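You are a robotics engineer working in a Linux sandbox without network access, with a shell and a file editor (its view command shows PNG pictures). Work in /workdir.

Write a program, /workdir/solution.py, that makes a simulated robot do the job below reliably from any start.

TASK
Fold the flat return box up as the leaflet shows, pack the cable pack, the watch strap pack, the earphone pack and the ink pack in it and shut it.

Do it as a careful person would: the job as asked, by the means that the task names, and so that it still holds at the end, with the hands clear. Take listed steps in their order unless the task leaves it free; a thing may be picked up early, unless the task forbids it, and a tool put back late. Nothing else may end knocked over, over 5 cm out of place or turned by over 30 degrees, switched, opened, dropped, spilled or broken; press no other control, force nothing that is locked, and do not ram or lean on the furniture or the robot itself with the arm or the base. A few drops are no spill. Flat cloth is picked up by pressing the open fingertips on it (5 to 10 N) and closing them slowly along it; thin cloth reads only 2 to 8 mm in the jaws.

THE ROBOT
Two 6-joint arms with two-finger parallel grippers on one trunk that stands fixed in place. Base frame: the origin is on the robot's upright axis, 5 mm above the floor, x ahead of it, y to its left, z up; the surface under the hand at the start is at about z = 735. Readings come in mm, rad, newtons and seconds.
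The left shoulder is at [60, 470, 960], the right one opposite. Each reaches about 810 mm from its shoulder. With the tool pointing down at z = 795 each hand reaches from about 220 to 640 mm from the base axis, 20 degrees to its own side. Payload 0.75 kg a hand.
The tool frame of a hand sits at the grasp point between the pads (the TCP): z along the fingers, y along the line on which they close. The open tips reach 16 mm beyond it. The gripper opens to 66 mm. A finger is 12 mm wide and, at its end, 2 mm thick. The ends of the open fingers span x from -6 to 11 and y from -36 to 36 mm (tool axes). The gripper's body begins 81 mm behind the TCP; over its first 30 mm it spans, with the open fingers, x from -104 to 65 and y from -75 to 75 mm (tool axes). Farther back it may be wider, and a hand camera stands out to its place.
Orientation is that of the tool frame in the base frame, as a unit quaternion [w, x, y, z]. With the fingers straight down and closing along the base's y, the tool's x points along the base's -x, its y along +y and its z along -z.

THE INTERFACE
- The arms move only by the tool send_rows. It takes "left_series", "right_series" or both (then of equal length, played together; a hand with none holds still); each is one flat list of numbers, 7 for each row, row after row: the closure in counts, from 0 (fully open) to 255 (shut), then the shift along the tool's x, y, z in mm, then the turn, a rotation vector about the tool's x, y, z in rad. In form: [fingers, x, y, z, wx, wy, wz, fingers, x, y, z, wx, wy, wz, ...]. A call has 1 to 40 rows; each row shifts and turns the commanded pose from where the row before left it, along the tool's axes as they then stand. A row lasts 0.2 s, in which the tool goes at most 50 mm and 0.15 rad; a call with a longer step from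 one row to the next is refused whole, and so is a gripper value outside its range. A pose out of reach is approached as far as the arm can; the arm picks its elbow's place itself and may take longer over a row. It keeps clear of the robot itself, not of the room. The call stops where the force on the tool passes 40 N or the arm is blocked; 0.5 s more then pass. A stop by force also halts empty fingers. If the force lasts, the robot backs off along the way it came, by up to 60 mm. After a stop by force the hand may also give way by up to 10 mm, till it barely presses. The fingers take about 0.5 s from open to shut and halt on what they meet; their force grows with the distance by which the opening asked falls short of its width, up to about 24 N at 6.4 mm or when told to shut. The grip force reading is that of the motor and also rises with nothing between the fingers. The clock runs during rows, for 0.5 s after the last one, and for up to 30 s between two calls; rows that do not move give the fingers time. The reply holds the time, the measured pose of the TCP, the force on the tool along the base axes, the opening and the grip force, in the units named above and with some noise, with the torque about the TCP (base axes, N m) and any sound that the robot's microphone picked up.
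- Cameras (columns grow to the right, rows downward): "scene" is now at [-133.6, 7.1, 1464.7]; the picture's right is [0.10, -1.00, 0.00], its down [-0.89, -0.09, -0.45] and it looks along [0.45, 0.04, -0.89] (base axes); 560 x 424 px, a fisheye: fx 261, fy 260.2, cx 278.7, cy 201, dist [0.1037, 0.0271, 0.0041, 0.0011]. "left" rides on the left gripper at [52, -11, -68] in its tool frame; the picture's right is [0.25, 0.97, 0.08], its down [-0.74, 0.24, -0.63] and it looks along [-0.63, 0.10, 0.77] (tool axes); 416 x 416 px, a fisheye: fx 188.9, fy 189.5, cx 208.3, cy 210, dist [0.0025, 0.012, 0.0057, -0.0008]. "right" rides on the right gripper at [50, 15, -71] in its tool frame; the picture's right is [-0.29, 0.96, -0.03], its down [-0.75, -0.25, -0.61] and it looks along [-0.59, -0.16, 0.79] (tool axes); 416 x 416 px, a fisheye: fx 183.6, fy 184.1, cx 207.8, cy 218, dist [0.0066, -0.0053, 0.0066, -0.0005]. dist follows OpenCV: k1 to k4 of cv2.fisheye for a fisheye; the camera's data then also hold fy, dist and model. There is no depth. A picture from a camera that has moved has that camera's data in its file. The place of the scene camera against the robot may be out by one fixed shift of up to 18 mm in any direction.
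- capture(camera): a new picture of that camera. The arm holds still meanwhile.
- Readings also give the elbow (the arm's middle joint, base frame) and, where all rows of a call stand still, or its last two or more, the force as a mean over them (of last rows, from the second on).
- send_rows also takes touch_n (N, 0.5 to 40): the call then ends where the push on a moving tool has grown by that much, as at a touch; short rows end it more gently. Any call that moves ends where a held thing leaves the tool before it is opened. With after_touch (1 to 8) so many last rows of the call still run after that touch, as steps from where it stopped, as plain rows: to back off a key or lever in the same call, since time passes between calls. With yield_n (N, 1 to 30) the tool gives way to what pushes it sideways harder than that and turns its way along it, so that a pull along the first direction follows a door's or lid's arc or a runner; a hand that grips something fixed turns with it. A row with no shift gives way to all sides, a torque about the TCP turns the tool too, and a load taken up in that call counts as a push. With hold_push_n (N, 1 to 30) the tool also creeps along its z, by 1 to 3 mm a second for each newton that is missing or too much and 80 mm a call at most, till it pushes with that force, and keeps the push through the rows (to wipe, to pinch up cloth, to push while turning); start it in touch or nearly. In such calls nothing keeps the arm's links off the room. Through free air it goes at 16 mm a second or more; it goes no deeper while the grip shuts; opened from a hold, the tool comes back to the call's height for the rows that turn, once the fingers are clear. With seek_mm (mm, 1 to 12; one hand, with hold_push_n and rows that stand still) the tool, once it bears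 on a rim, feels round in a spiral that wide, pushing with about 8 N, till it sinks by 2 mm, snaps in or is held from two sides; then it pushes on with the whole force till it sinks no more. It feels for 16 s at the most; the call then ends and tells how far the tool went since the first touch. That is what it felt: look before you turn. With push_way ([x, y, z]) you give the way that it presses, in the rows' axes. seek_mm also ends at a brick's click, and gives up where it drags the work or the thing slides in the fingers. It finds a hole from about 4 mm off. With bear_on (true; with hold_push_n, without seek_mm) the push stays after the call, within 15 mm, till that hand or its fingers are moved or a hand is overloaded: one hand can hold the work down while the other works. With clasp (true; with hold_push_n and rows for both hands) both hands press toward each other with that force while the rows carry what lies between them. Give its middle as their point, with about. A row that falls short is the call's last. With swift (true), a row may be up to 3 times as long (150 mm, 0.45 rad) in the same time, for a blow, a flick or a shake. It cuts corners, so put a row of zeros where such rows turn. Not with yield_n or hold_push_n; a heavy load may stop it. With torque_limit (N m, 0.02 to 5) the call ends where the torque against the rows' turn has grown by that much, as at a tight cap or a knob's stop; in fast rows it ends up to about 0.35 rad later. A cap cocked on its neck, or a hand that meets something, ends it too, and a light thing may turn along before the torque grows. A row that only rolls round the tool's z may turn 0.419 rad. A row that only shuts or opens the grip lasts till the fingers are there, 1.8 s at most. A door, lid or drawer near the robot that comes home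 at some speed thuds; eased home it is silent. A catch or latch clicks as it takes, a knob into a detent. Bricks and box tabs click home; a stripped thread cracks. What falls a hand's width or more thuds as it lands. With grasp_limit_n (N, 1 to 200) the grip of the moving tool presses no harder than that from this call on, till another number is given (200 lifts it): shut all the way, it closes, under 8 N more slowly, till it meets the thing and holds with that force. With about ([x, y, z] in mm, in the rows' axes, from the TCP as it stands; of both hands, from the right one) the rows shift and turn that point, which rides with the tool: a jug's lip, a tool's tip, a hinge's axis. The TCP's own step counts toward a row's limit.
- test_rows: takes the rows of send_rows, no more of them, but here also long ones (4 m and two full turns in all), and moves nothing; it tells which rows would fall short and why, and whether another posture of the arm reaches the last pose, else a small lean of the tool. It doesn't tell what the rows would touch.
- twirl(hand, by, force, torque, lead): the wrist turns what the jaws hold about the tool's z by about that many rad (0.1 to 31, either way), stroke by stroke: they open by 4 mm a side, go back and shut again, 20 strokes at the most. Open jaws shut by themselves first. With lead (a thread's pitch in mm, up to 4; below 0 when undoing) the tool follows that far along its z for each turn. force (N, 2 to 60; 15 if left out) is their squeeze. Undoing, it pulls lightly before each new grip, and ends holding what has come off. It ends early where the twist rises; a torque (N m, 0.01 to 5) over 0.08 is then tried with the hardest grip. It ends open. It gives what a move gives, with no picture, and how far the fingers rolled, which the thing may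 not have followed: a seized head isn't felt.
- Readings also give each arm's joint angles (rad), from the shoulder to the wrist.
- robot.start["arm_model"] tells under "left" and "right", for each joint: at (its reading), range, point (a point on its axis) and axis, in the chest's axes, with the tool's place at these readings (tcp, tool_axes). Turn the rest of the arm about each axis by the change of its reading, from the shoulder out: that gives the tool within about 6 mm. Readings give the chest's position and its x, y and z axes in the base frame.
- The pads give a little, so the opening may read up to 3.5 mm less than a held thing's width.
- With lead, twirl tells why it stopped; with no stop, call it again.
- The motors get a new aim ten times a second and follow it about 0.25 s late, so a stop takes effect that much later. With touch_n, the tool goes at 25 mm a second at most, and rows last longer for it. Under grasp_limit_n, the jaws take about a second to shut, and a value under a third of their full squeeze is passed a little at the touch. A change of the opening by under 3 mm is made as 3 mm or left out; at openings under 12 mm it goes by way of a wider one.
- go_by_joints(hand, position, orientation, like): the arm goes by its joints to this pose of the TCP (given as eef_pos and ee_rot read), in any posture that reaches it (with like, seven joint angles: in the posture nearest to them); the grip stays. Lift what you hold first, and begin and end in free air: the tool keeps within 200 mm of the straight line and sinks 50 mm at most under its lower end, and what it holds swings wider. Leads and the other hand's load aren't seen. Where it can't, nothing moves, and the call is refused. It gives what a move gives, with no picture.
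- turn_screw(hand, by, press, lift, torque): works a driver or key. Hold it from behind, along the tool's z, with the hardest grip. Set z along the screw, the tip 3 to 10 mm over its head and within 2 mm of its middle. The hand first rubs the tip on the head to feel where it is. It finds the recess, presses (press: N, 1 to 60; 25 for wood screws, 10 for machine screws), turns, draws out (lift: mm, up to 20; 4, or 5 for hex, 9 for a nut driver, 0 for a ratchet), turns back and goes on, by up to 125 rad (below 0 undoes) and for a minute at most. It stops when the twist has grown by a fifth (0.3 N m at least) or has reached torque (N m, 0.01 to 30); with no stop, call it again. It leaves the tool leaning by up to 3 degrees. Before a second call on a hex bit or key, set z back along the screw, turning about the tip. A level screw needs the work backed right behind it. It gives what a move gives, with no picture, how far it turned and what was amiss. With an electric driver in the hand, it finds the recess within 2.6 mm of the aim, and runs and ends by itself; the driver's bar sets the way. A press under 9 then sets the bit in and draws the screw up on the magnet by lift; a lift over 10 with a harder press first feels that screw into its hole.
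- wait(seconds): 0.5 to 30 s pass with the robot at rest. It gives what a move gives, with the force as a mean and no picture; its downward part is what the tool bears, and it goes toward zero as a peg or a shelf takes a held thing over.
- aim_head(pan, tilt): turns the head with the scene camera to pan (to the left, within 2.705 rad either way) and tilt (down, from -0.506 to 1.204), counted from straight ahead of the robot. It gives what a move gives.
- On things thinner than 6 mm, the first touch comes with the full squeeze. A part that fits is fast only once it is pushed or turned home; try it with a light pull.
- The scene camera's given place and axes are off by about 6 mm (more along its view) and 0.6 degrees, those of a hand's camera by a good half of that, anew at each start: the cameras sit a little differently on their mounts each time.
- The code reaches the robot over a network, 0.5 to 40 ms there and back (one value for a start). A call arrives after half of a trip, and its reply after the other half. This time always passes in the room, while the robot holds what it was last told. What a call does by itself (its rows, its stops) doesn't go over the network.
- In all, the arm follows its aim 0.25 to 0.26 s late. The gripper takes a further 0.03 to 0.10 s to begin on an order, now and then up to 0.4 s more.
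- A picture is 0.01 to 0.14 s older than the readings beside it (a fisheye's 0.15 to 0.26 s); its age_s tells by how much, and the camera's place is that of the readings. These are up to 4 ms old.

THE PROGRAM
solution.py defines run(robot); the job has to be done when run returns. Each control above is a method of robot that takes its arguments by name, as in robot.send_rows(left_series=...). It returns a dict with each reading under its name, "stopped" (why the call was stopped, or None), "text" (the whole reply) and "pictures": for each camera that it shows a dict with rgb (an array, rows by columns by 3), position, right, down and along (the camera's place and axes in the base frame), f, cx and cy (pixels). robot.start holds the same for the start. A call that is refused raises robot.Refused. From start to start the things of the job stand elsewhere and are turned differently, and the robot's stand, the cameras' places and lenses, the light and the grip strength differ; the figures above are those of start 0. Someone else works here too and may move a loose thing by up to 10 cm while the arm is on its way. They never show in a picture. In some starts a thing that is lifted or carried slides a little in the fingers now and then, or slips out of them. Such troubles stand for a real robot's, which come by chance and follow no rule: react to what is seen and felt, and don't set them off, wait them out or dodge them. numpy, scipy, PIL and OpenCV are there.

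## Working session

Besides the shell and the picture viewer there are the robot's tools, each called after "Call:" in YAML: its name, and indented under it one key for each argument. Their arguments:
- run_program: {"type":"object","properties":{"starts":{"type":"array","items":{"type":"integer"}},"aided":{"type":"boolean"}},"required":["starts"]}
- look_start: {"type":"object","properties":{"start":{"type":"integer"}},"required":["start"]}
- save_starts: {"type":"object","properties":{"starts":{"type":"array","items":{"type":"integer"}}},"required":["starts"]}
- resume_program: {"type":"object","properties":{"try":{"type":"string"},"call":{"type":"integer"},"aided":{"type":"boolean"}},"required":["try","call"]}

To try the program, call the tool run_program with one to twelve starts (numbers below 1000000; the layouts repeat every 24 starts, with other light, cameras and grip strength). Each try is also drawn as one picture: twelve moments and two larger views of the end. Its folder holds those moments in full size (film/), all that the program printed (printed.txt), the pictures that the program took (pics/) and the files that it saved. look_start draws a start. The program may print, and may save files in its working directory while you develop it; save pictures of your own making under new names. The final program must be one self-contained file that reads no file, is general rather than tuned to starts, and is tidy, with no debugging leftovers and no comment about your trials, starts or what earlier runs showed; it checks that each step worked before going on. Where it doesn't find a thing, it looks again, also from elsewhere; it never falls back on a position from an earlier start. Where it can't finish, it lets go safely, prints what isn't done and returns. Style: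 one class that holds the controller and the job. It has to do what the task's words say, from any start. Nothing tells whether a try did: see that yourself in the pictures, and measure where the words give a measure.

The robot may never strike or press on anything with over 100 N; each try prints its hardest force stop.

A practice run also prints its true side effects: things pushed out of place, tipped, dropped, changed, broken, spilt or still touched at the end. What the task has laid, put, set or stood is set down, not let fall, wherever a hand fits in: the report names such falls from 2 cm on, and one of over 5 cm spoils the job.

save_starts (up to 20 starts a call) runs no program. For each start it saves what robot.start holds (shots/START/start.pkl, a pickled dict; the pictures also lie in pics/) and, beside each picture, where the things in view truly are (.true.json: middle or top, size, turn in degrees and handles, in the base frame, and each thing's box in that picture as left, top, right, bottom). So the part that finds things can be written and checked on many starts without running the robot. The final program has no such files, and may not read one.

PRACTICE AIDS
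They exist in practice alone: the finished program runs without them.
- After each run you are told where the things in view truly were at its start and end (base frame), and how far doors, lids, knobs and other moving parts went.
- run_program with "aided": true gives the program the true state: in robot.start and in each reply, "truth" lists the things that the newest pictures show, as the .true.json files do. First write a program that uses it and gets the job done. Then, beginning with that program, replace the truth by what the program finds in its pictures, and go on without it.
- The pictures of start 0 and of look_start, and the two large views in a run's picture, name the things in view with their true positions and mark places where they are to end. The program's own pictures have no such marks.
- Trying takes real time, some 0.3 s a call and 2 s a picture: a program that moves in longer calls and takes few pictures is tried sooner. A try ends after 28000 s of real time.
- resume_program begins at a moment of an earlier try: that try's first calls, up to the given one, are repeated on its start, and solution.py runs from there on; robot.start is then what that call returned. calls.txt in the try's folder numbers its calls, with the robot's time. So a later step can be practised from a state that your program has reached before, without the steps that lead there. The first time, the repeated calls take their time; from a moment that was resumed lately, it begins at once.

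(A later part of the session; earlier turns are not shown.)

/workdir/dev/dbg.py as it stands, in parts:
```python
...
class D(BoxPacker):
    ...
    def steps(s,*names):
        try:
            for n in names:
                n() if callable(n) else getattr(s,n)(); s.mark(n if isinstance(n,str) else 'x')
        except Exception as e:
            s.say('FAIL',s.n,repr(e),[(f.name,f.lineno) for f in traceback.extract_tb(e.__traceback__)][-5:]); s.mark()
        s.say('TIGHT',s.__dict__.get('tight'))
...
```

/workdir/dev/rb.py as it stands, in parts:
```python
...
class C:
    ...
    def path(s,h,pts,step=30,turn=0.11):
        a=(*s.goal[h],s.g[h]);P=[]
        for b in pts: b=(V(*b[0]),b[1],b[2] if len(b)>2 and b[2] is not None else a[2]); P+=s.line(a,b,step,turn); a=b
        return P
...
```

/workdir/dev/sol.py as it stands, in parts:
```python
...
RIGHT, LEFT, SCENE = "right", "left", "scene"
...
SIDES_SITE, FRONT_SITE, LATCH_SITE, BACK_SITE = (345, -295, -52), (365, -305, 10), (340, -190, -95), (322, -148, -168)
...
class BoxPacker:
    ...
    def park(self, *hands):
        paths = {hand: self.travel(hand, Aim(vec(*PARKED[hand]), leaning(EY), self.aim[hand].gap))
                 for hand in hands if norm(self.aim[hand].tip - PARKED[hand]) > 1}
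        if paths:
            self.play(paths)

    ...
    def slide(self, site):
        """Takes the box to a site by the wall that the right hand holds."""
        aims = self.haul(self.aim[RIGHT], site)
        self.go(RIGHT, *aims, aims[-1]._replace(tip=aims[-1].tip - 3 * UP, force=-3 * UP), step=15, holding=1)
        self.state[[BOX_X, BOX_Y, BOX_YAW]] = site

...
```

```bash
cd /workdir && cat src/4*.py src/5*.py
```

```text
    # ---------------------------------------------------------------- the tray

    def move_tray(self, goal, tolerance, packs=()):
        """The left hand slides the tray by its rim, clear of the packs on it, until its middle is at a goal."""
        tried = []
        for attempt in range(4):
            tray, drops, picture = self.find_tray()
            shift = vec(*goal[:2], tray[2]) - tray[:3]
            if norm(shift) < tolerance + 6 * attempt and abs(wrap(goal[3] - tray[3], 180)) < 20:
                return
            require(attempt < 3, "the tray can't be moved")
            taken = np.vstack([tray[:3], *tried] + [border(self.footprint(picture, pack, tray, 140)[0]) for pack in packs])
            swing = turn(UP, np.clip(wrap(goal[3] - tray[3], 180), -40, 40))
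            options = []
            for point, side in zip(border(tray, -4), np.repeat(range(4), 9)):
                across = turn(UP, tray[3] + 90 * side) @ EX
                grasp = Aim(vec(*point[:2], self.state[BOX_Z] + TRAY_FLOOR + 2), leaning(across), 30 if packs else 50)
                aims = [grasp, Aim(tray[:3] + shift + swing @ (grasp.tip - tray[:3]), swing @ grasp.axes, 0)]
                ease = min(.08, self.ease(LEFT, aligned(aims, self.way_round(LEFT, aims))))
                lever = norm(np.cross(point - tray[:3], unit(shift)))
                options.append((min(32, norm(taken - point).min()) + 50 * min(.4, drops[side]) + 300 * ease - .12 * lever, aims))
            grasp, end = max(options, key=lambda option: option[0])[1]
            tried.append(grasp.tip)
            self.fly(LEFT, grasp._replace(tip=grasp.tip + 22 * UP), end)
            self.go(LEFT, grasp, step=6, pressing=True)
            if self.grip(LEFT, 0) > .8:
                self.go(LEFT, end, step=10, holding=.8, pressing=True)
            self.let_go(LEFT)

    def make_room(self):
        """Slides the tray out of the box's way, to where the left hand reaches all of it."""
        tray = self.tray = self.find_tray()[0]
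        corners = border(tray, 0, (-.5,))
        shift = vec(min(0, max(325 - tray[0], 470 - corners[:, 0].max())), max(0, RELAY[1] + 42 - corners[:, 1].min()))
        if shift[1] > 5 or norm(corners[:, :2] - self.shoulder[LEFT][:2]).max() > 615:
            self.move_tray(tray + np.r_[shift, np.zeros(4)], 8, PACKS)

    def put_tray_back(self):
        """Pushes the shut box aside if it stands in the tray's old place, and slides the tray there."""
        overlap = self.outline(self.state, ZERO)[:, 1].max() + 15 - border(self.tray, 0, (-.5,))[:, 1].min()
        if overlap > 0:
            aims = [self.at(vec(0, y - WALL_Y, 22), leaning(EX), WIDE) for y in (-28, overlap - 8, overlap - 20)]
            self.fly(RIGHT, *aims)
            self.go(RIGHT, *aims)
            self.state[BOX_X:BOX_YAW] = self.place(overlap * EY)
        self.move_tray(self.tray, 22)

    # ---------------------------------------------------------------- packing

    def over(self, hand, block, height, gap):
        """The aim with the fingers across a pack's width; it leans where it is far out or close to the trunk."""
        back = (self.shoulder[hand] - block[:3]) * (1, 1, 0)
        lean = np.clip((norm(back) - 575) / 3.5, 0, 20) * unit(back) + np.clip((270 - block[0]) / 1.6, 0, 35) * EX
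        return Aim(block[:3] + height * UP, leaning(turn(UP, block[3]) @ EX, lean), gap)

    def picker(self, block):
        """The hand that is to take a pack from where it lies, with the other hand out of its way."""
        hand, other = HANDS if norm(block[:2] - self.shoulder[RIGHT][:2]) < 560 else HANDS[::-1]
        self.park(other)
        return hand

    def seek(self, pack, around, from_afar):
        if from_afar:
            self.park(*HANDS)
            return self.footprint(self.capture(SCENE), pack, around, 260)[0]
        hand = self.picker(around)
        self.overlook(hand, vec(*around[:2], self.state[BOX_Z]), 260)
        return self.recognise(self.capture(hand), pack, around, 200)[0]

    def hover(self, pack, guess):
        """Brings a hand squarely over a pack, and tells the hand and the pack's footprint."""
        block = guess
        for attempt in range(4):
            for _ in range(3):
                hand = self.picker(block)
                near = norm(self.aim[hand].tip[:2] - block[:2]) < 100
                self.fly(hand, self.over(hand, block, HOVER, WIDE), height=HOVER if near or hand == LEFT else None)
                last, (block, clearness) = block, self.recognise(self.capture(hand), pack, block, 110)
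                if clearness < .05:
                    break
                if clearness > .09 and norm(block[:2] - last[:2]) < 10 and abs(wrap(block[3] - last[3], 180)) < 15:
                    return hand, block
            block = self.seek(pack, guess, attempt % 2 == 0)
        raise RuntimeError(f"the {pack.name} isn't to be seen")

    def berth(self, pack, block):
        """A pack's place in the box, which leaves room for the fingers and for the lid's wings and flap."""
        x, y = np.multiply(pack.corner, (66 - block[5] / 2, 44 - block[4] / 2))
        return vec(*self.place(vec(x, y + 2, CARD)), self.state[BOX_YAW] + 90, *block[4:])

    def transfer(self, hand, block, goal, room):
        """Takes a pack with a light grip and sets it down at a goal."""
        self.fly(hand, self.over(hand, block, 32, block[4] + room), height=32)
        self.go(hand, self.over(hand, block, GRIP_HEIGHT, block[4] + room), step=6)
        require(self.pose(hand)[0][2] < block[2] + GRIP_HEIGHT + 5, "a finger is blocked")
        width = self.grip(hand, 0, grasp_limit_n=8)
        require(abs(width - block[4]) < 8, "it isn't in the fingers")
        self.fly(hand, self.over(hand, goal, GRIP_HEIGHT + 8, 0), height=HOVER if hand == RIGHT else 38, holding=width - 6)
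        self.go(hand, self.over(hand, goal, GRIP_HEIGHT, 0), step=3, holding=width - 6)
        self.grip(hand, width + 7)
        self.go(hand, self.over(hand, goal, HOVER, width + 7), step=12, grasp_limit_n=200)

    def stow(self, pack, block):
        """Only the right hand reaches into the box, so the left hand passes it the packs that lie too far."""
        for attempt in range(10):
            hand, block = self.hover(pack, block)
            goal = self.berth(pack, block)
            if norm(block[:2] - goal[:2]) < 4 + attempt and abs(wrap(block[3] - goal[3], 180)) < 8 + attempt:
                return block
            if hand == LEFT:
                goal = vec(*RELAY, block[2] - TRAY_FLOOR, 90, *block[4:])
            try:
                self.transfer(hand, block, goal, (14, 10, 20)[attempt % 3])
                block = vec(*goal[:2], block[2], *goal[3:])
            except self.troubles as trouble:
                print(f"{pack.name}: {trouble}")
                self.let_go(hand)
                block = self.seek(pack, self.pose(hand)[0], False)
        raise RuntimeError(f"the {pack.name} can't be put in the box")

    def pack_all(self):
        for pack in PACKS:
            block = self.seek(pack, vec(*RELAY) + (30, 120), True)
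            self.survey()
            self.stow(pack, block)

    # ---------------------------------------------------------------- the lid

    def tuck_lid(self):
        """The right hand spans back wall and lid and lowers the lid, while the left guides the flap in."""
        def pushing(wall, lid, reach, clear):
            return self.at(lid_point(wall, lid, reach, -clear), leaning(EY, 55 * EY), WIDE, -1)

        def spanning(lid):
            heel = vec(0, WALL_Y + CARD / 2, 38)
            point = min((lid_point(90, lid, reach, -CARD / 2) for reach in np.arange(40, 70, .25)),
                        key=lambda point: abs(norm(point - heel) - WIDE))
            return point, leaning(EY, bearing(heel[1] - point[1], point[2] - heel[2]) * EY), WIDE

        def guiding(lid, flap, clear=2.5):
            return beyond(EY, (WALL, 90), (LID, 90 + lid), (25, 90 + lid + flap), (clear, lid + flap)), guide, 0

        def steer(**paths):
            """Plays both hands' paths, and then makes up for most of what the card has pushed them off by."""
            self.play({hand: [self.at(point + lack[hand], axes, gap, -1) for point, axes, gap in path]
                       for hand, path in paths.items()})
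            for hand, path in paths.items():
                lack[hand] = np.clip(lack[hand] + .7 * (path[-1][0] - self.fingertip(hand, -EY)), -15, 15)
            y, z = (self.fingertip(RIGHT, -EY) - lid_point(90, 90, 0, -CARD / 2))[1:]
            return bearing(z, -y)

        stop, lack = vec(0, -WALL_Y - CARD, 38), dict.fromkeys(HANDS, ZERO)
        self.park(RIGHT)
        guide = self.lean_away(stop, 55)
        self.fly(LEFT, self.at(stop - 15 * EY, guide), height=70)
        self.go(LEFT, self.at(stop, guide))
        raising = [pushing(*stage) for stage in ((39, 0, 110, 16), (60, 0, 100, 6), (75, 0, 70, 4), (85, 5, 56, 4), (90, 33, 55, 3))]
        self.fly(RIGHT, pushing(36, 0, 135, 27), *raising, self.at(*spanning(90), -1), height=220)
        self.go(RIGHT, *raising, step=6)
        steer(right=[spanning(lid) for lid in range(42, 67, 3)])
        for _ in range(3):
            angle = steer(right=[spanning(66)])
        self.go(LEFT, self.at(stop + (0, -28, 4), guide), self.at(stop + (0, -28, 42), guide), self.at(*guiding(angle, 70, 12)))
        self.settle(LEFT)
        steer(left=[guiding(angle, 70, 8)] + [guiding(angle, flap) for flap in range(70, 111, 8)], right=[spanning(66)])
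        for lids in ((66,), (68, 70, 72), (73, 75, 77)):
            steer(left=[guiding(lid, 109) for lid in lids], right=list(map(spanning, lids)))
        tucked = any(steer(right=[spanning(79), spanning(82)]) > 80 for _ in range(3))
        self.go(LEFT, self.at(stop + (0, -18, 20), guide))
        require(tucked, "the flap doesn't go in")
        require(steer(right=list(map(spanning, (85, 88, 91, 91)))) > 83, "the lid is blocked")
        steer(right=[spanning(93)])
        self.pause(8)

    def press_shut(self):
        """Presses the lid's edge and the double wall beside it flush."""
        def pressed(height, push=0):
            return self.at(vec(0, -64, height), leaning(EX), WIDE, force=-push * UP)

        self.fly(RIGHT, pressed(60))
        self.go(RIGHT, pressed(49), pressed(48, 26), step=4, rest=10, pressing=True)
        self.go(RIGHT, pressed(49), pressed(60))

    def shut(self):
        def tuck(attempt):
            try:
                self.tuck_lid()
            finally:
                self.expect(("back wall", "lid"), (50, 40))
                self.park(LEFT)

        self.park(LEFT)
        self.survey()
        self.bend("lid", 82, 91, tuck, others={"back wall": 88, "flap": 88}, focus=130 * EY)
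        self.press_shut()

    # ---------------------------------------------------------------- the job

    def prepare(self):
        self.find_box()
        for hand in HANDS:
            self.calibrate(hand)
        self.make_room()
        self.park(LEFT)
        self.survey()

    def finish(self):
        self.put_tray_back()
        self.survey({"lid": 91}, 130 * EY)
        self.park(*HANDS)
        require(self.fold("lid") > 80, "the lid has come open")

    def withdraw(self):
        for hand in HANDS:
            with suppress(*self.troubles):
                self.let_go(hand)
        with suppress(*self.troubles):
            if self.tray is not None:
                self.put_tray_back()
        with suppress(*self.troubles):
            self.park(*HANDS)

    def work(self):
        """Takes the steps in the leaflet's order; if one fails for good, tells which are left."""
        steps = [("finding the box", self.prepare), ("folding the sides", self.fold_sides),
                 ("folding the front", self.fold_front), ("folding the back and the lid", self.fold_back),
                 ("packing", self.pack_all), ("shutting the lid", self.shut), ("tidying up", self.finish)]
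        for index, (_, step) in enumerate(steps):
            try:
                step()
            except self.troubles as trouble:
                self.withdraw()
                print(f"Stopped because {trouble}. Not done:", ", ".join(name for name, _ in steps[index:]))
                return
        print("The box is folded, packed and shut.")


def run(robot):
    BoxPacker(robot).work()
```

```bash
cd /workdir && cat src/2*.py
```

```text
    # ---------------------------------------------------------------- the box in the pictures

    def trace_outlines(self):
        """Points along each panel's edges, their outward normals, and a map of the flat blank."""
        points, normals, owners, inner = [], [], [], []
        self.flat = np.zeros((len(NAMES), 1200, 600), np.uint8)
        for index, panel in enumerate(PANELS.values()):
            cv2.fillPoly(self.flat[index], [np.int32(np.round((panel.outline + (150, 300)) * 2))], 1)
            for a, b in zip(panel.outline, np.roll(panel.outline, -1, 0)):
                count = int(norm(b - a) / 5) + 1
                points += [vec(*(a + (b - a) * k / count), 0) for k in range(count)]
                normals += [unit(vec(b[1] - a[1], a[0] - b[0], 0))] * count
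                owners += [index] * count
                inner += [k > 0 for k in range(count)]
        self.edge, self.outward, self.owner, self.mid_edge = map(np.array, (points, normals, owners, inner))
        self.moved_by = np.eye(len(NAMES), dtype=bool)
        for index, name in enumerate(NAMES[1:], 1):
            self.moved_by[index] |= self.moved_by[NAMES.index(PANELS[name].parent)]

    @staticmethod
    def frames(state):
        """For each panel, the turn and shift that take it from the flat blank to where it is."""
        turns, shifts = [turn(UP, state[BOX_YAW])], [state[BOX_X:BOX_YAW]]
        for name, slot in FOLD.items():
            parent, hinge, out, _ = PANELS[name]
            fold, index = turn(vec(out[1], -out[0], 0), state[slot]), NAMES.index(parent)
            turns.append(turns[index] @ fold)
            shifts.append(shifts[index] + turns[index] @ (hinge - fold @ hinge))
        return np.array(turns), np.array(shifts)

    def outline(self, state, offset):
        turns, shifts = self.frames(state)
        return np.einsum("nij,nj->ni", turns[self.owner], self.edge + offset) + shifts[self.owner]

    def box_height(self):
        return self.outline(self.state, CARD * UP)[:, 2].max() - self.state[BOX_Z]

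    def capture(self, camera):
        """A picture, with its pixels sorted into card, table and neither."""
        picture = dict(self.call("capture", camera=camera)["pictures"][camera], camera=camera)
        left, _, right = np.linalg.svd(np.c_[picture["right"], picture["down"], picture["along"]])
        picture["mount"] = np.array(picture["position"]), left @ right
        if camera != SCENE:
            picture["joints"] = self.joints(camera)
            tip, axes = self.chain(camera, picture["joints"])[:2]
            picture["mount"] = axes.T @ (picture["position"] - tip), axes.T @ left @ right
        return self.sort_pixels(picture)

    def sort_pixels(self, picture):
        """Card is warmer than the table; a camera's first picture of the flat blank shows by how much."""
        red, green, blue = cv2.split(cv2.GaussianBlur(picture["rgb"].astype(np.float32), (0, 0), .7) + 3)
        warmth, yellow = np.log(red / green), np.log(green / blue)
        if picture["camera"] not in self.hues:
            pixels = self.pixels(picture, self.origin() + grid(220, 8), self.state)
            warm, gold, light = (sample(image, pixels) for image in (warmth, yellow, green))
            lit = light > .6 * np.percentile(light, 90)
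            card = warm > np.percentile(warm[lit], (8, 92)) @ (.2, .8)
            table = warm < np.percentile(warm[lit], (8, 92)) @ (.7, .3)
            self.hues[picture["camera"]] = [np.median(v) for v in (warm[lit & table], warm[lit & card], gold[lit & card])]
        table_warmth, card_warmth, card_yellow = self.hues[picture["camera"]]
        share = (warmth - table_warmth) / (card_warmth - table_warmth)
        light = np.median(np.append(green[(share < .33) & (green > 55)], 100))
        picture["table"] = np.float32((share < .33) & (green > .33 * light))
        picture["card"] = np.float32((share > .75) & (share < 1.6) & (yellow > card_yellow - .12) & (red > 22))
        picture["tableness"] = (green - red * np.exp(-card_warmth)) / (light * (1 - np.exp(table_warmth - card_warmth)))
        picture.update(warmth=warmth - card_warmth, yellow=yellow - card_yellow, light=green / light)
        return picture

    def camera(self, picture, state):
        """Where a picture was truly taken from, and the camera's axes."""
        errors = state[SLOTS[picture["camera"]]]
        place, axes = picture["mount"][0] + errors[-6:-3], rotation(errors[-3:]) @ picture["mount"][1]
        if picture["camera"] == SCENE:
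            return place, axes
        tip, tool_axes = self.forward(picture["camera"], picture["joints"], errors)
        return tip + tool_axes @ place, tool_axes @ axes

    def pixels(self, picture, points, state):
        place, axes = self.camera(picture, state)
        return project(picture, (points - place) @ axes)

    def silhouette(self, picture, state):
        corners = np.int32(8 * self.pixels(picture, self.outline(state, CARD / 2 * UP), state).clip(-2000, 2000))
        mask = np.zeros(picture["card"].shape, np.uint8)
        for index in range(len(NAMES)):
            cv2.fillPoly(mask, [corners[self.owner == index]], 1, shift=3)
        return mask

    def overlap(self, pictures, state):
        """Card less table under the box's silhouette; a pixel of the scene covers more than one of a hand."""
        return sum((picture["card"] - picture["table"])[self.silhouette(picture, state) > 0].sum()
                   / (4 if picture["camera"] == SCENE else 12) for picture in pictures)

    def hidden(self, place, points, state):
        """Whether the sight lines through some points meet the box."""
        hit = np.zeros(len(points), bool)
        for flat, axes, shift in zip(self.flat, *self.frames(state)):
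            eye, rays = (place - shift) @ axes, (points - place) @ axes
            for level in (0, CARD / 2, CARD):
                reach = (level - eye[2]) / (rays[:, 2] + 1e-9)
                x, y = np.int32(np.clip((eye[:2] + rays[:, :2] * reach[:, None] + (150, 300)) * 2 + .5, 0, (599, 1199))).T
                hit |= (flat[y, x] > 0) & (reach > 0)
        return hit

    def contour(self, picture, state):
        """The edge points on the silhouette: their panels, places, pixels, outward ways and slopes."""
        place, axes = self.camera(picture, state)
        turns = self.frames(state)[0][self.owner]
        middle = self.outline(state, CARD / 2 * UP)
        outward = np.einsum("nij,nj->ni", turns, self.outward)
        across = unit(np.cross(np.cross(turns[:, :, 2], outward), middle - place))
        across *= np.sign(np.sum(across * outward, 1))[:, None]
        points = middle + CARD / 2 * turns[:, :, 2] * np.sign(np.sum(across * turns[:, :, 2], 1))[:, None]
        pixel_size = norm(points - place)[:, None] / picture["f"]
        keep = self.mid_edge & (unit(points - place) @ axes[:, 2] > .35)
        for clearance in (.7 + 0 * pixel_size, 3 * pixel_size):
            keep[keep] = ~self.hidden(place, (points + across * clearance)[keep], state)
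        points, across = points[keep], across[keep]
        pixels = project(picture, (points - place) @ axes)
        along = project(picture, (points + np.cross(across, unit(points - place)) - place) @ axes) - pixels
        ways = unit(along[:, ::-1] * (1, -1))
        scale = np.sum((project(picture, (points + across - place) @ axes) - pixels) * ways, 1)[:, None]
        return self.owner[keep], points, pixels, ways * np.sign(scale), across * np.abs(scale)

    @staticmethod
    def find_edges(picture, pixels, ways, reach):
        """How far out from each pixel card gives way to table, and where it does so at all."""
        offsets = np.arange(-reach - 2.5, reach + 2.6, .5)
        lines = pixels[:, None] + offsets[:, None] * ways[:, None]
        card, table, level = (sample(picture[kind], lines) for kind in ("card", "table", "tableness"))
        rise = (level[:, 7:-3] - level[:, 3:-7]) * (card[:, :-10] > .5) * (table[:, 10:] > .5)
        best = np.argmax(rise / (1 + (offsets[5:-5] / reach) ** 2), 1)
        rows = np.arange(len(pixels))
        weights = np.diff(level[rows[:, None], best[:, None] + np.arange(11)]).clip(1e-4) ** 2
        return offsets[best] + weights @ (np.arange(10) / 2 + .25) / weights.sum(1), rise[rows, best] > .12

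    def sightings(self, picture, state, reach):
        """Misses of the silhouette in pixels, and their slopes by the state and by the camera's pose."""
        owners, points, pixels, ways, slopes = self.contour(picture, state)
        misses, found = self.find_edges(picture, pixels, ways, reach)
        owners, points, slopes = owners[found], points[found], slopes[found]
        place, axes = self.camera(picture, state)
        by_camera = -np.c_[slopes, np.cross(points - place, slopes)]
        by_state = np.zeros((len(points), len(state)))
        for slot in range(len(state))[SLOTS[picture["camera"]]]:
            new_place, new_axes = self.camera(picture, state + 1e-5 * np.eye(len(state))[slot])
            by_state[:, slot] = by_camera @ np.r_[new_place - place, rotation_vector(new_axes @ axes.T)] / 1e-5
        by_state[:, BOX_X:BOX_YAW] = slopes
        for index, (panel, axes, shift) in enumerate(zip(PANELS.values(), *self.frames(state))):
            axis = axes @ np.cross(panel.out, UP) if panel.parent else UP
            swing = np.cross(points - shift - axes @ panel.hinge, slopes) @ np.radians(axis)
            by_state[:, BOX_YAW + index] = swing * self.moved_by[owners, index]
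        return misses[found], by_state, by_camera * [.3, .3, .3, .0015, .0015, .0015]

    def refine(self, pictures, state):
        """An iterated Kalman update by the silhouette's edges; each picture's pose may be off a little."""
        size, extra = len(state), 6 * len(pictures)
        prior = np.eye(size + extra)
        prior[:size, :size] = np.linalg.inv(self.doubt)
        for reach in (12, 8, 5, 3, 3):
            misses, slopes = [], []
            for index, picture in enumerate(pictures):
                miss, by_state, by_pose = self.sightings(picture, state, reach)
                misses.append(miss)
                slopes.append(np.c_[by_state, np.kron(np.eye(len(pictures))[index], by_pose)])
            misses, slopes = np.concatenate(misses), np.concatenate(slopes)
            pull = prior @ np.r_[self.state - state, np.zeros(extra)]
            step = np.zeros(size + extra)
            for tolerance in .5 + .4 * reach * .65 ** np.arange(9):
                weighted = slopes.T / (1 + ((misses - slopes @ step) / tolerance) ** 2) ** 2 / .8 ** 2
                step = np.linalg.solve(prior + weighted @ slopes, pull + weighted @ misses)
            state = state + step[:size]
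        return state, np.linalg.inv(prior + weighted @ slopes)[:size, :size]

    def agreement(self, pictures, state):
        """How many points of the silhouette the pictures confirm, and how many they contradict."""
        confirmed = contradicted = 0
        for picture in pictures:
            pixels, ways = self.contour(picture, state)[2:4]
            misses, found = self.find_edges(picture, pixels, ways, 3)
            confirmed += np.sum(found & (np.abs(misses) < 1.5))
            inside, outside = pixels - 3 * ways, pixels + 3 * ways
            covered = sample(np.float32(self.silhouette(picture, state)), pixels - 5 * ways) > .9
            contradicted += np.sum(covered & (sample(picture["table"], inside) > .5)
                                   | (sample(picture["card"], outside) > .5))
        return confirmed, contradicted

    def search(self, picture):
        """The place and turn, anywhere on the table, at which the box fits a picture best."""
        places = vec(*TABLE, self.state[BOX_Z]) + grid(520, 5)
        evidence = sample(picture["card"] - picture["table"], self.pixels(picture, places, self.state))
        around = self.pixels(picture, self.origin() + grid(320, 5), self.state)
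        found = []
        for yaw in range(-268, 92, 4):
            state = self.state.copy()
            state[BOX_YAW] = yaw
            shadow = sample(np.float32(self.silhouette(picture, state)), around)
            fit = cv2.filter2D(evidence, -1, shadow, borderType=cv2.BORDER_CONSTANT)
            state[BOX_X:BOX_YAW] = places.reshape(-1, 3)[fit.argmax()]
            found.append((fit.max(), state))
        return max(found, key=lambda pair: pair[0])[1]

    def update(self, pictures, guesses, spreads):
        """Fits the estimate to pictures from some guesses, and keeps the best fit if the pictures bear it out."""
        fits = [self.refine(pictures, climb(lambda trial: self.overlap(pictures, trial), guess, spreads)) for guess in guesses]
        scores = [np.dot(self.agreement(pictures, state), (1, -3)) - 3 * rank for rank, (state, _) in enumerate(fits)]
        if max(scores) >= 25:
            self.state, self.doubt = fits[np.argmax(scores)]
        return max(scores) >= 25

    def viewpoint(self, station, heading, pitch, bank=0):
        """The aim that puts a hand's camera at a station; at a pitch of 45 its free view is straight down."""
        ahead, left = vec(cos(heading), sin(heading), 0), vec(-sin(heading), cos(heading), 0)
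        axes = leaning(left, ahead * pitch + left * bank)
        return Aim(station - axes @ CAMERA, axes, WIDE)

    def within_reach(self, hand, point, radius):
        out = (point - self.shoulder[hand]) * (1, 1, 0)
        return point - unit(out) * max(0, norm(out) - radius)

    def overlook(self, hand, target, distance):
        """Moves a hand, as little as may be, to where its camera looks down on a target."""
        def score(aim):
            return min(.12, self.ease(hand, [aim])) - .02 * norm(self.inverse(hand, aim) - self.wanted[hand])

        stations = {heading: target + distance * vec(-.3 * cos(heading), -.3 * sin(heading), 1) for heading in range(0, 360, 15)}
        aims = [self.viewpoint(self.within_reach(hand, station, 560), heading, 25) for heading, station in stations.items()]
        self.play({hand: self.travel(hand, max(aims, key=score))})

    def find_box(self):
        self.call("aim_head", pan=-.3, tilt=1.0)
        self.park(*HANDS)
        self.state[BOX_X:BOX_Z] = TABLE
        for _ in range(3):
            picture = self.capture(SCENE)
            self.state = self.search(picture)
            if self.update([picture], [self.state], DRIFT):
                return
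        raise RuntimeError("the flat box isn't to be seen")

    def calibrate(self, hand):
        """Finds an arm's errors from pictures of the flat blank in many postures."""
        under = self.within_reach(hand, self.place(20 * EY), 430 if hand == RIGHT else 520)
        outline = self.outline(self.state, ZERO)
        aims = []
        for heading in range(0, 360, 10):
            station = under + (215 + 25 * cos(13 * heading)) * UP
            aim = self.viewpoint(station, heading, 18 + 20 * sin(11 * heading), 22 * cos(7 * heading))
            in_view = unit(outline - station) @ aim.axes @ vec(-sin(45), 0, cos(45)) > cos(48)
            if in_view.mean() > .5 and self.ease(hand, [aim]) > .07:
                aims.append(aim)
        require(len(aims) >= 4, f"the {hand} camera gets no view of the box")
        aims.sort(key=lambda aim: self.inverse(hand, aim)[5])
        fitted = 0
        for index in np.unique(np.linspace(0, len(aims) - 1, 10).round().astype(int)):
            self.play({hand: self.travel(hand, aims[index])})
            fitted += self.update([self.capture(hand)], [self.state], DRIFT)
        require(fitted >= 4, f"the {hand} camera doesn't find the box")
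        self.park(hand)
        self.update([self.capture(SCENE)], [self.state], {})

    def scan(self, pictures, state, names):
        """The state with each of some folds at the angle, of all that it can have, that fits best."""
        state = climb(lambda trial: self.overlap(pictures, trial), state, DRIFT)
        for slot in [FOLD[name] for name in names if name != "wall top"]:
            trials = [state + change * np.eye(len(state))[slot] for change in range(-136, 137, 8)
                      if -50 < state[slot] + change < 125]
            state = max(trials, key=lambda trial: self.overlap(pictures, trial) - norm(trial - state) / 8)
        return state

    def glance(self, *cameras):
        """Finds the box's place anew without moving a hand."""
        for slot, spread in DRIFT.items():
            self.doubt[slot, slot] += spread ** 2
        return self.update([self.capture(camera) for camera in cameras], [self.state], DRIFT)

    def survey(self, folds=(), focus=ZERO):
        """Finds the box and its folds anew; `folds` holds the angles expected of those just worked on."""
        spreads, before = dict(DRIFT), self.state.copy()
        for name, angle in dict(folds).items():
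            self.state[FOLD[name]], spreads[FOLD[name]] = angle, 2 if name == "wall top" else 12
        self.doubt[BOX_YAW + 1:] = self.doubt[:, BOX_YAW + 1:] = 0
        for slot in (*DRIFT, *FOLD.values()):
            self.doubt[slot, slot] += spreads.get(slot, .8 if abs(self.state[slot]) > 5 else .3) ** 2
        for attempt in range(3):
            self.overlook(RIGHT, self.place(focus), 150 + max(45, self.box_height()) + 60 * attempt)
            pictures = [self.capture(RIGHT)]
            guesses = [self.state, before, self.scan(pictures, self.state, folds)] if folds else [self.state]
            if self.update(pictures, guesses, spreads):
                return
            self.park(RIGHT)
            pictures.append(self.capture(SCENE))
            spreads.update({slot: 12 for slot in FOLD.values() if attempt})
            for slot in spreads:
                self.doubt[slot, slot] += 30 ** 2
            if self.update(pictures, [self.scan(pictures, self.search(pictures[1]), FOLD if attempt else folds)], spreads):
                return
        raise RuntimeError("the box isn't to be made out")

    # ---------------------------------------------------------------- the tray and the packs in the pictures

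    def find_tray(self):
        """The rectangle along which the table darkens most, how clear each side is, and the picture."""
        self.park(*HANDS)
        picture = self.capture(SCENE)
        places = vec(400, 60, self.state[BOX_Z] + TRAY_HEIGHT / 2) + grid(420, 3)[32:-32]
        shade = sample((.9 - picture["light"].clip(.63, .9)) / .27, self.pixels(picture, places, self.state))
        tray, drops = find_rectangle(shade, places, TRAY if self.tray is None else self.tray[4:], 12)
        require(drops.mean() > .3, "the tray isn't to be seen")
        return tray, drops, picture

    def footprint(self, picture, pack, around, reach):
        """The rectangle near a place that shows a pack's colour at its foot and at its top, and how clear it is."""
        colour = np.dstack([picture["warmth"], picture["yellow"]]) - GREY
        along, across = colour @ unit(vec(*pack.colour)), colour @ unit(vec(-pack.colour[1], pack.colour[0]))
        bright = picture["light"] * np.exp(np.maximum(colour[..., 0], -colour[..., 1]).clip(0))
        share = ((along - .5 * np.abs(across)) / norm(pack.colour)).clip(0, 1) * bright.clip(0, 1)
        places = vec(*around[:2], self.state[BOX_Z]) + grid(reach + 50, 1.5)
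        label = cv2.getStructuringElement(cv2.MORPH_ELLIPSE, (37, 37))
        levels = [cv2.morphologyEx(sample(share, self.pixels(picture, places + height * UP, self.state)), cv2.MORPH_CLOSE, label)
                  for height in (10, 21)]
        block, drops = find_rectangle(np.minimum(*levels), places, pack.size, 4)
        return block, np.sort(drops)[:2].mean()

    def recognise(self, picture, pack, around, reach):
        """Like `footprint`, but where glare washes the colour out, by the print seen on the pack before."""
        def marks(places):
            pixels = self.pixels(picture, places + 18 * UP, self.state)
            top = np.dstack([sample(layer, pixels) for layer in layers])
            top = cv2.GaussianBlur(top, (0, 0), 1) - cv2.GaussianBlur(top, (0, 0), 4)
            top[::2] += .01  # a blank area would match anything
            return top

        layers = .8 * np.log(picture["light"], dtype=np.float32), picture["warmth"], picture["yellow"]
        block, clearness = self.footprint(picture, pack, around, reach)
        best, face, size = self.faces.get(pack, (.2, None, None))
        if clearness > best:
            x, y = np.int32(32.5 - block[4:] / 3)
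            self.faces[pack] = clearness, marks(block[:3] + grid(45, 1.5) @ turn(UP, block[3]).T)[x:-x, y:-y], block[4:]
        if clearness > .15 or face is None:
            return block, clearness
        found = []
        for yaw in range(0, 360, 5):
            places = vec(*around[:2], block[2]) + grid(reach + 40, 1.5) @ turn(UP, yaw).T
            _, fit, _, (y, x) = cv2.minMaxLoc(cv2.matchTemplate(marks(places), face, cv2.TM_CCOEFF_NORMED))
            found.append((fit, vec(*places[x + len(face) // 2, y + face.shape[1] // 2], yaw, *size)))
        fit, match = max(found, key=lambda pair: pair[0])
        return (match, .15) if fit > .7 else (block, clearness)
```

```bash
cd /workdir && cat last.sh lg.sh; ls runs | tail -15; ./lg.sh 126_start42 195 262 | cut -c1-200
```

```text
#!/bin/bash
for d in $(ls -d /workdir/runs/$(ls /workdir/runs | tail -1 | cut -c1-3)_*); do echo "== $(basename $d)"; sed 's/\.0\b//g; s/\([0-9]\)\.\([] ]\)/\1\2/g; s/,//g; s/-0\b\([^.]\)/0\1/g' $d/out.txt | tr -s ' ' | grep -E "${2:-.}" | tail -${1:-100}; done
#!/bin/bash
# lg.sh try_start from to
sed 's/\.0\b//g; s/\([0-9]\)\.\([] ]\)/\1\2/g; s/,//g; s/-0\b\([^.]\)/0\1/g' /workdir/runs/$1/out.txt | tr -s ' ' | awk -v a=${2:-0} -v b=${3:-9999} '{n=($1==">>"||$1=="MARK"||$1=="FAIL"||$1=="BAD")?$2:$1; if(n+0>0)c=n+0; if(c>=a&&c<=b)print}'
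122_start33
123_start33
124_start33
125_start33
126_start33
126_start35
126_start38
126_start39
126_start40
126_start42
126_start43
126_start44
127_start33
128_start33
129_start44
198 443s [ 367 -308 9] e 1 -2 0 152/0 fw=39 iw=15(14) lfe=83(91)
210 465s [ 366 -306 9] e -1 0 0 143/0 fw=33 iw=42(39) lfe=83(91)
227 504s [ 335 -218 -95] e -2 4 0 278/0 lfe=83(90)
front wall: its tabs don't snap in
254 536s [ 352 -220 -94] e 0 2 0 188/0 fw=54(52) wt=38(36) iw=67(71) lfe=83(88)
262 554s [ 366 -305 9] e 1 -2 0 207/0
```

```bash
cd /workdir && cat > solution.py <<'E'
import sys; sys.path.insert(0,'/workdir/dev')
from dbg import *
def run(robot):
    c=D(robot,('126_start42',210)); c.verbose=['press_tabs_home','slide','roll_inner_wall']; c.watch=['front wall','wall top','inner wall']
    c.steps('roll_inner_wall',lambda:c.park(LEFT),lambda:c.slide(LATCH_SITE),'press_tabs_home')
E
for s in 33 35 38 39 40 42 43; do echo == $s; ./lg.sh 126_start$s 150 420 | grep -E '\-9[0-9]\] e|tabs|click' | head -8 | cut -c1-160; done
```

```text
== 33
236 522s [ 336 -211 -94] e -4 -1 0 293/0 lfe=84(90)
front wall: its tabs don't snap in
262 553s [ 356 -206 -94] e -2 0 0 146/0 fw=54(52) wt=38(37) iw=67(69)
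292 621s [ 338 -202 -94] e -2 0 0 235/0 lfe=84(90)
 >> 306 send heard: click click
315 655s [ 337 -201 -95] e -2 -1 0 136/0 fw=90(89) wt=84(85) iw=95(94)
== 35
213 474s [ 337 -208 -96] e -1 3 0 237/0
front wall: its tabs don't snap in
240 506s [ 348 -210 -95] e -4 1 0 117/0 fw=58(52) wt=38(39) iw=68(70)
271 574s [ 341 -198 -96] e -1 2 0 272/0
 >> 281 send heard: click click
291 605s [ 340 -199 -96] e -1 -1 0 147/1 fw=90(89) wt=84(86) iw=95(94)
== 38
221 481s [ 337 -206 -95] e -2 -1 0 255/0 lfe=85(90)
 >> 232 send heard: click click
242 513s [ 339 -203 -94] e -1 0 0 118/0 fw=90(89) wt=85(86) iw=95(94)
== 39
227 508s [ 340 -199 -95] e -3 3 0 234/23
 >> 238 send heard: click click
248 540s [ 342 -198 -94] e -1 2 0 124/2 fw=90(89) wt=85(85) iw=95(94)
== 40
200 446s [ 338 -214 -95] e -3 -1 0 216/1
 >> 212 send heard: click click
221 478s [ 339 -209 -95] e -1 0 0 136/0 fw=90(89) wt=84(84) iw=95(95)
== 42
227 504s [ 335 -218 -95] e -2 4 0 278/0 lfe=83(90)
front wall: its tabs don't snap in
254 536s [ 352 -220 -94] e 0 2 0 188/0 fw=54(52) wt=38(36) iw=67(71) lfe=83(88)
284 608s [ 334 -202 -95] e -2 1 0 271/0 lfe=84(90)
 >> 298 send heard: click click
307 642s [ 336 -200 -94] e 1 2 0 184/0 fw=89(89) wt=84(86) iw=95(93)
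== 43
204 480s [ 341 -210 -95] e -1 2 0 261/0 lfe=85(90)
front wall: its tabs don't snap in
231 513s [ 362 -209 -96] e -2 1 0 180/0 fw=54(52) wt=38(38) iw=67(70)
262 585s [ 342 -191 -95] e -2 3 0 282/0 lfe=85(90)
287 614s [ 323 -134 -92] e 0 2 0 151/0 fw=50(52) wt=38(38) iw=69(70)
318 691s [ 341 -199 -95] e -1 4 0 284/0 lfe=85(90)
 >> 328 send heard: click click
337 722s [ 339 -199 -95] e -1 1 0 145/0 fw=90(89) wt=85(85) iw=95(94)
```

Call:
resume_program:
  try: "126_start42"
  call: 210
  aided: true

```text
start 42: the program ran to its end; ended at 533 s after 36 calls; force stops 0; side effects: goods tray was pushed out of place; the hand isn't clear of flat box; picture: runs/130_start42/film.png
truly, at the start (base frame, mm): flat return box middle [416.0, -359.0, 740.0], turned -138.0 degrees; cable pack middle [310.0, 57.0, 751.0], turned 139.0 degrees; flat return box inside top [417.0, -360.0, 741.0], turned -138.0 degrees; watch strap pack middle [291.0, -25.0, 751.0], turned -150.0 degrees; earphone pack middle [404.0, -61.0, 751.0], turned 86.0 degrees; ink pack middle [414.0, 27.0, 752.0], turned 113.0 degrees; goods tray middle [357.0, 3.0, 744.0], turned 77.0 degrees; flat return box front wall middle [355.0, -290.0, 740.0], turned to -0.0 degrees (shut 90.0, open 0.0); flat return box wall top middle [337.0, -271.0, 740.0], turned to -0.0 degrees (shut 90.0, open 0.0); flat return box right front ear middle [272.0, -361.0, 740.0], turned to -0.0 degrees (shut 90.0, open 0.0); flat return box right side middle [334.0, -431.0, 740.0], turned to 0.0 degrees (shut 90.0, open 0.0); flat return box inner wall middle [320.0, -252.0, 740.0], turned to 0.0 degrees (shut 90.0, open 0.0); flat return box left front ear middle [434.0, -216.0, 740.0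], turned to -0.0 degrees (shut 90.0, open 0.0); flat return box back wall middle [477.0, -427.0, 740.0], turned to -0.0 degrees (shut 90.0, open 0.0); flat return box left side middle [497.0, -286.0, 740.0], turned to 0.0 degrees (shut 90.0, open 0.0); flat return box right back ear middle [395.0, -499.0, 740.0], turned to 0.0 degrees (shut 90.0, open 0.0)
truly, at the end (base frame, mm): flat return box middle [343.0, -207.0, 740.0], turned -93.0 degrees; cable pack middle [281.0, 217.0, 751.0], turned 139.0 degrees; flat return box inside top [345.0, -207.0, 741.0], turned -93.0 degrees; watch strap pack middle [262.0, 136.0, 751.0], turned -151.0 degrees; earphone pack middle [374.0, 99.0, 751.0], turned 85.0 degrees; ink pack middle [385.0, 187.0, 752.0], turned 113.0 degrees; flat return box inner wall middle [281.0, -204.0, 763.0], turned to 95.0 degrees (shut 90.0, open 0.0); flat return box front wall middle [274.0, -203.0, 762.0], turned to 89.4 degrees (shut 90.0, open 0.0); flat return box wall top middle [277.0, -204.0, 785.0], turned to 84.1 degrees (shut 90.0, open 0.0); flat return box right side middle [339.0, -294.0, 762.0], turned to 88.9 degrees (shut 90.0, open 0.0); flat return box left side middle [347.0, -120.0, 762.0], turned to 88.9 degrees (shut 90.0, open 0.0); flat return box back wall middle [435.0, -211.0, 740.0], turned to -0.0 degrees (shut 90.0, open 0.0); flat return box right back ear middle [429.0, -303.0, 762.0], turned to -11.6 degrees (shut 90.0, open 0.0); flat return box lid middle [521.0, -215.0, 740.0], turned to 0.0 degrees (shut 90.0, open 0.0); flat return box right lid wing middle [519.0, -314.0, 740.0], turned to 0.1 degrees (shut 90.0, open 0.0); goods tray middle [328.0, 164.0, 744.0], turned 77.0 degrees
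truly, parts that move: flat return box front wall turns from 90 (shut) to 0 (open) degrees: -0 at the start, -0.1 to 90.6 on the way, 89.4 at the end; flat return box wall top turns from 90 (shut) to 0 (open) degrees: -0 at the start, -2.7 to 85.1 on the way, 84.1 at the end; flat return box right front ear turns from 90 (shut) to 0 (open) degrees: -0 at the start, -26.5 to 153.1 on the way, 89.6 at the end; flat return box right side turns from 90 (shut) to 0 (open) degrees: 0 at the start, 0 to 145.5 on the way, 88.9 at the end; flat return box inner wall turns from 90 (shut) to 0 (open) degrees: 0 at the start, 0 to 127.5 on the way, 95 at the end; flat return box left front ear turns from 90 (shut) to 0 (open) degrees: -0 at the start, -20.2 to 159.2 on the way, 89.6 at the end; flat return box back wall turns from 90 (shut) to 0 (open) degrees: -0 at the start, -0.9 to 4.8 on the way, -0 at the end; flat return box left side turns from 90 (shut) to 0 (open) degrees: 0 at the start, 0 to 145.1 on the way, 88.9 at the end
```

```bash
cd /workdir && ./last.sh 70 | cut -c1-170
```

```text
== 130_start42
 211 send r [ 0.4 -163.4 53.8] e [ 0 1 0] g 46.9 0 F [-2 1 2] fw33 wt1 iw39
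 212 send r [ -0.4 -57.2 45.9] e [0 6 2] g 65.8 0 F [ 1 -2 2] fw91 wt6 iw54
 213 send r [ 2.9 -63.7 26.5] e [3 3 6] g 12.6 28 F [-10 -1 21] fw91 wt35 iw128
 214 send r [ 2.8 -64.5 25.1] e [3 2 5] g 10.5 28 F [-5 -2 13] fw91 wt44 iw126
 215 send r [ 31.7 -60.7 10.7] e [-3 5 -1] g 12.9 4 F [-7 2 2] fw90 wt51 iw122
 216 send r [ 32 -61.9 10.3] e [-3 4 -2] g 8.4 26 F [-6 2 0] fw91 wt57 iw122
MARK 216 roll_inner_wall 483
MARK 217 x 489
 218 send r [-78.2 96.8 10.9] e [ 2 -3 0] g 8 26 F [0 -1 3] fw91 wt59 iw120
MARK 218 x 494
 219 send r [ 37.9 -63.6 9.8] e [ 3 2 -1] g 12.2 3 F [0 0 5] fw90 wt52 iw121
 220 send r [ 38.3 -64.7 9.8] e [ 3 1 -1] g 8 28 F [1 0 1] fw91 wt58 iw122
 221 send l [-110.4 -63.7 111.7] e [0 -1 2] g 0 22 F [-4 -2 0] fw91 wt58 iw121
225 501s [ 335 -216 -95] e -2 3 -1 272/0 lfe=84(90)
 226 send l [-65.3 -65.3 59 ] e [ 1 -2 -1] g 0 22 F [-4 -2 2] fw91 wt58 iw121
 229 send l [-66.1 -62.4 49.7] e [0 1 -1] g 0 22 F [ 7 2 10] fw91 wt59 iw121
 230 send l [-67 -62.9 49.3] e [-1 0 -1] g 0 22 F [ 9 4 19] fw91 wt59 iw120
 231 send r [ 11 -63 9.9] e [ 2 0 -1] g 8.4 15 F [ 2 -3 0] fw91 wt60 iw120
 232 send l [-67.6 -62.1 49.3] e [-2 1 -1] g 0 22 F [10 5 25] fw90 wt60 iw119
 233 send r [ 10.3 -62 9.8] e [ 1 1 -1] g 8.4 12 F [0 -2 -1] fw90 wt61 iw118
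 234 send l [-68.3 -62.3 49.1] e [-2 1 -1] g 0 22 F [ 7 3 28] fw90 wt64 iw116
 235 send r [ 9.7 -61.8 9.7] e [ 1 1 -1] g 8.8 9 F [-1 -2 -1] fw90 wt68 iw112
 236 send l [-69 -62 48.6] e [-3 1 -1] g 0 22 F [ 7 4 25] fw90 wt68 iw112
 237 send r [ 9.2 -61 10 ] e [ 0 2 -1] g 9.1 6 F [ 0 -2 0] fw90 wt76 iw104
 238 send l [-69.9 -62.1 47.6] e [-4 1 -2] g 0 22 F [ 8 6 23] fw90 wt80 iw101
 >> 239 send heard: click click
 239 send r [ 8.8 -60.7 10.2] e [0 2 -1] g 9.1 6 F [-2 -2 0] fw90 wt80 iw100
 240 send r [ 10.7 -57.9 10.1] e [ 2 5 -1] g 18.2 0 F [ 1 -1 0] fw90 wt82 iw97
 242 send r [ 10.7 -57.9 10.2] e [ 2 5 -1] g 18.2 0 F [ 1 -1 1] fw90 wt85 iw95
 243 send l [-66.5 -60.3 52.2] e [0 3 2] g 0 22 F [0 -1 -3] fw89 wt84 iw95
 244 send l [-109.5 -62.6 92.6] e [0 0 3] g 11.9 0 F [ 4 3 -2] fw89 wt84 iw95
 245 send l [-480.2 -79 220.7] e [ 1 -1 3] g 11.9 0 F [ 3 3 0] fw89 wt84 iw95
 246 send r [ 10.8 -58.5 10.2] e [ 2 5 -1] g 30.1 0 F [ 2 -2 1] fw89 wt84 iw95
MARK 246 press_tabs_home 532
TIGHT None
```

```bash
cd /workdir && cat > solution.py <<'E'
import sys; sys.path.insert(0,'/workdir/dev')
from dbg import *
class E(D):
    skip=True
    def glance(s,*a): s.skip=False
    def fly(s,*a,**k): s.skip or super().fly(*a,**k)
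    def grip(s,*a,**k): return 8 if s.skip else super().grip(*a,**k)
def run(robot):
    c=E(robot,('126_start42',227)); c.verbose=['press_tabs_home']; c.watch=['front wall','wall top','inner wall','left front ear','right front ear']
    c.steps('press_tabs_home')
E
```

```text
(no output)
```

Call:
resume_program:
  try: "126_start42"
  call: 227
  aided: true

```text
start 42: the program ran to its end; ended at 531 s after 23 calls; force stops 0; side effects: goods tray was pushed out of place; flat box inner is still touched; picture: runs/131_start42/film.png
truly, at the start (base frame, mm): flat return box middle [416.0, -359.0, 740.0], turned -138.0 degrees; cable pack middle [310.0, 57.0, 751.0], turned 139.0 degrees; flat return box inside top [417.0, -360.0, 741.0], turned -138.0 degrees; watch strap pack middle [291.0, -25.0, 751.0], turned -150.0 degrees; earphone pack middle [404.0, -61.0, 751.0], turned 86.0 degrees; ink pack middle [414.0, 27.0, 752.0], turned 113.0 degrees; goods tray middle [357.0, 3.0, 744.0], turned 77.0 degrees; flat return box front wall middle [355.0, -290.0, 740.0], turned to -0.0 degrees (shut 90.0, open 0.0); flat return box wall top middle [337.0, -271.0, 740.0], turned to -0.0 degrees (shut 90.0, open 0.0); flat return box right front ear middle [272.0, -361.0, 740.0], turned to -0.0 degrees (shut 90.0, open 0.0); flat return box right side middle [334.0, -431.0, 740.0], turned to 0.0 degrees (shut 90.0, open 0.0); flat return box inner wall middle [320.0, -252.0, 740.0], turned to 0.0 degrees (shut 90.0, open 0.0); flat return box left front ear middle [434.0, -216.0, 740.0], turned to -0.0 degrees (shut 90.0, open 0.0); flat return box back wall middle [477.0, -427.0, 740.0], turned to -0.0 degrees (shut 90.0, open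 0.0); flat return box left side middle [497.0, -286.0, 740.0], turned to 0.0 degrees (shut 90.0, open 0.0); flat return box right back ear middle [395.0, -499.0, 740.0], turned to 0.0 degrees (shut 90.0, open 0.0)
truly, at the end (base frame, mm): flat return box middle [337.0, -213.0, 740.0], turned -95.0 degrees; cable pack middle [281.0, 217.0, 751.0], turned 139.0 degrees; flat return box inside top [338.0, -214.0, 741.0], turned -95.0 degrees; watch strap pack middle [262.0, 136.0, 751.0], turned -151.0 degrees; earphone pack middle [374.0, 99.0, 751.0], turned 85.0 degrees; ink pack middle [385.0, 187.0, 752.0], turned 113.0 degrees; flat return box inner wall middle [282.0, -209.0, 770.0], turned to 104.1 degrees (shut 90.0, open 0.0); flat return box front wall middle [267.0, -208.0, 762.0], turned to 87.8 degrees (shut 90.0, open 0.0); flat return box wall top middle [269.0, -208.0, 787.0], turned to 49.6 degrees (shut 90.0, open 0.0); flat return box right front ear middle [266.0, -267.0, 763.0], turned to 89.4 degrees (shut 90.0, open 0.0); flat return box left front ear middle [276.0, -150.0, 763.0], turned to 89.4 degrees (shut 90.0, open 0.0); flat return box right side middle [330.0, -300.0, 762.0], turned to 88.2 degrees (shut 90.0, open 0.0); flat return box left side middle [344.0, -127.0, 762.0], turned to 88.2 degrees (shut 90.0, open 0.0); flat return box back wall middle [428.0, -221.0, 740.0], turned to 0.0 degrees (shut 90.0, open 0.0); flat return box right back ear middle [420.0, -313.0, 762.0], turned to -11.6 degrees (shut 90.0, open 0.0); flat return box left back ear middle [435.0, -130.0, 762.0], turned to -7.8 degrees (shut 90.0, open 0.0)
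truly, parts that move: flat return box front wall turns from 90 (shut) to 0 (open) degrees: -0 at the start, -0 to 90.7 on the way, 87.8 at the end; flat return box wall top turns from 90 (shut) to 0 (open) degrees: -0 at the start, -0 to 63 on the way, 49.6 at the end; flat return box right front ear turns from 90 (shut) to 0 (open) degrees: -0 at the start, -0 to 90.1 on the way, 89.4 at the end; flat return box right side turns from 90 (shut) to 0 (open) degrees: 0 at the start, 0 to 88.4 on the way, 88.2 at the end; flat return box inner wall turns from 90 (shut) to 0 (open) degrees: 0 at the start, 0 to 126.9 on the way, 104.1 at the end; flat return box left front ear turns from 90 (shut) to 0 (open) degrees: -0 at the start, -0 to 90.7 on the way, 89.4 at the end; flat return box back wall turns from 90 (shut) to 0 (open) degrees: -0 at the start, -1.1 to 1.2 on the way, 0 at the end; flat return box left side turns from 90 (shut) to 0 (open) degrees: 0 at the start, 0 to 88.3 on the way, 88.2 at the end
```

```bash
cd /workdir && ./last.sh 70 | cut -c1-170
```

```text
== 131_start42
 228 send l [-67 -61.7 60.2] e [-1 1 0] g 0 22 F [-3 -2 2] fw91 wt59 iw120 lfe90 rfe90
 231 send l [-66.9 -64.5 49.9] e [-1 -1 -1] g 0 22 F [-2 1 15] fw91 wt59 iw120 lfe90 rfe90
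 232 send l [-66.9 -64.1 49.9] e [-1 -1 0] g 0 22 F [0 0 20] fw91 wt60 iw120 lfe90 rfe90
 233 send r [ 12 -62.7 11.2] e [ 6 1 0] g 8 21 F [ 5 -2 -2] fw91 wt60 iw120 lfe90 rfe90
 234 send l [-67.1 -64.1 50 ] e [-1 -1 0] g 0 22 F [ 3 1 29] fw90 wt60 iw119 lfe90 rfe90
 235 send r [ 11.9 -62.6 11.1] e [ 6 1 0] g 8 21 F [ 5 -2 -2] fw90 wt61 iw119 lfe90 rfe90
 236 send l [-67.2 -64 49.9] e [-1 -1 0] g 0 22 F [ 3 2 31] fw90 wt61 iw119 lfe90 rfe90
 237 send r [ 11.8 -62.5 11.1] e [ 5 1 0] g 8 20 F [ 3 -3 -1] fw90 wt61 iw118 lfe90 rfe90
 238 send l [-67.3 -63.9 49.8] e [-1 -1 0] g 0 22 F [ 4 4 33] fw90 wt61 iw118 lfe90 rfe90
 239 send r [ 11.8 -62.5 11.1] e [ 5 1 0] g 8 21 F [ 4 -4 -2] fw90 wt62 iw118 lfe90 rfe90
 240 send l [-67.3 -63.9 49.8] e [-1 -1 0] g 0 22 F [ 5 4 31] fw90 wt62 iw118 lfe90 rfe90
 241 send r [ 11.8 -62.5 11.1] e [ 5 1 0] g 8.4 21 F [ 4 -2 -2] fw90 wt62 iw118 lfe90 rfe90
 242 send l [-67.3 -63.9 49.7] e [-1 -1 0] g 0 22 F [ 4 4 32] fw90 wt62 iw118 lfe90 rfe90
 243 send r [ 11.8 -62.4 11.1] e [ 5 1 0] g 8.4 21 F [ 4 -2 -2] fw90 wt62 iw117 lfe90 rfe90
 244 send l [-67.4 -63.9 49.7] e [-1 -1 0] g 0 22 F [ 3 2 32] fw90 wt62 iw117 lfe90 rfe90
 245 send r [ 11.7 -62.4 11.1] e [ 5 1 0] g 8.4 21 F [ 3 -2 -2] fw90 wt63 iw117 lfe90 rfe90
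 246 send r [ 11.6 -62.4 11.1] e [ 5 1 0] g 8.4 20 F [ 3 -3 -2] fw90 wt63 iw117 lfe90 rfe90
 247 send l [-62.7 -62.6 55.7] e [3 0 6] g 0 22 F [ 2 1 -2] fw90 wt63 iw117 lfe90 rfe90
 248 send l [-108.2 -65 91.3] e [ 2 -2 1] g 11.9 0 F [ 5 3 -2] fw90 wt63 iw117 lfe90 rfe90
 249 send l [-481.9 -74.8 217.8] e [ 2 0 0] g 11.9 0 F [ 3 3 0] fw90 wt63 iw117 lfe90 rfe90
 250 send r [ 9.6 -60.8 11.9] e [3 3 1] g 30.4 0 F [0 0 1] fw88 wt50 iw104 lfe89 rfe89
FAIL 250 RuntimeError("its tabs don't snap in") [('steps' 77) ('press_tabs_home' 1166) ('require' 253)]
TIGHT None
```

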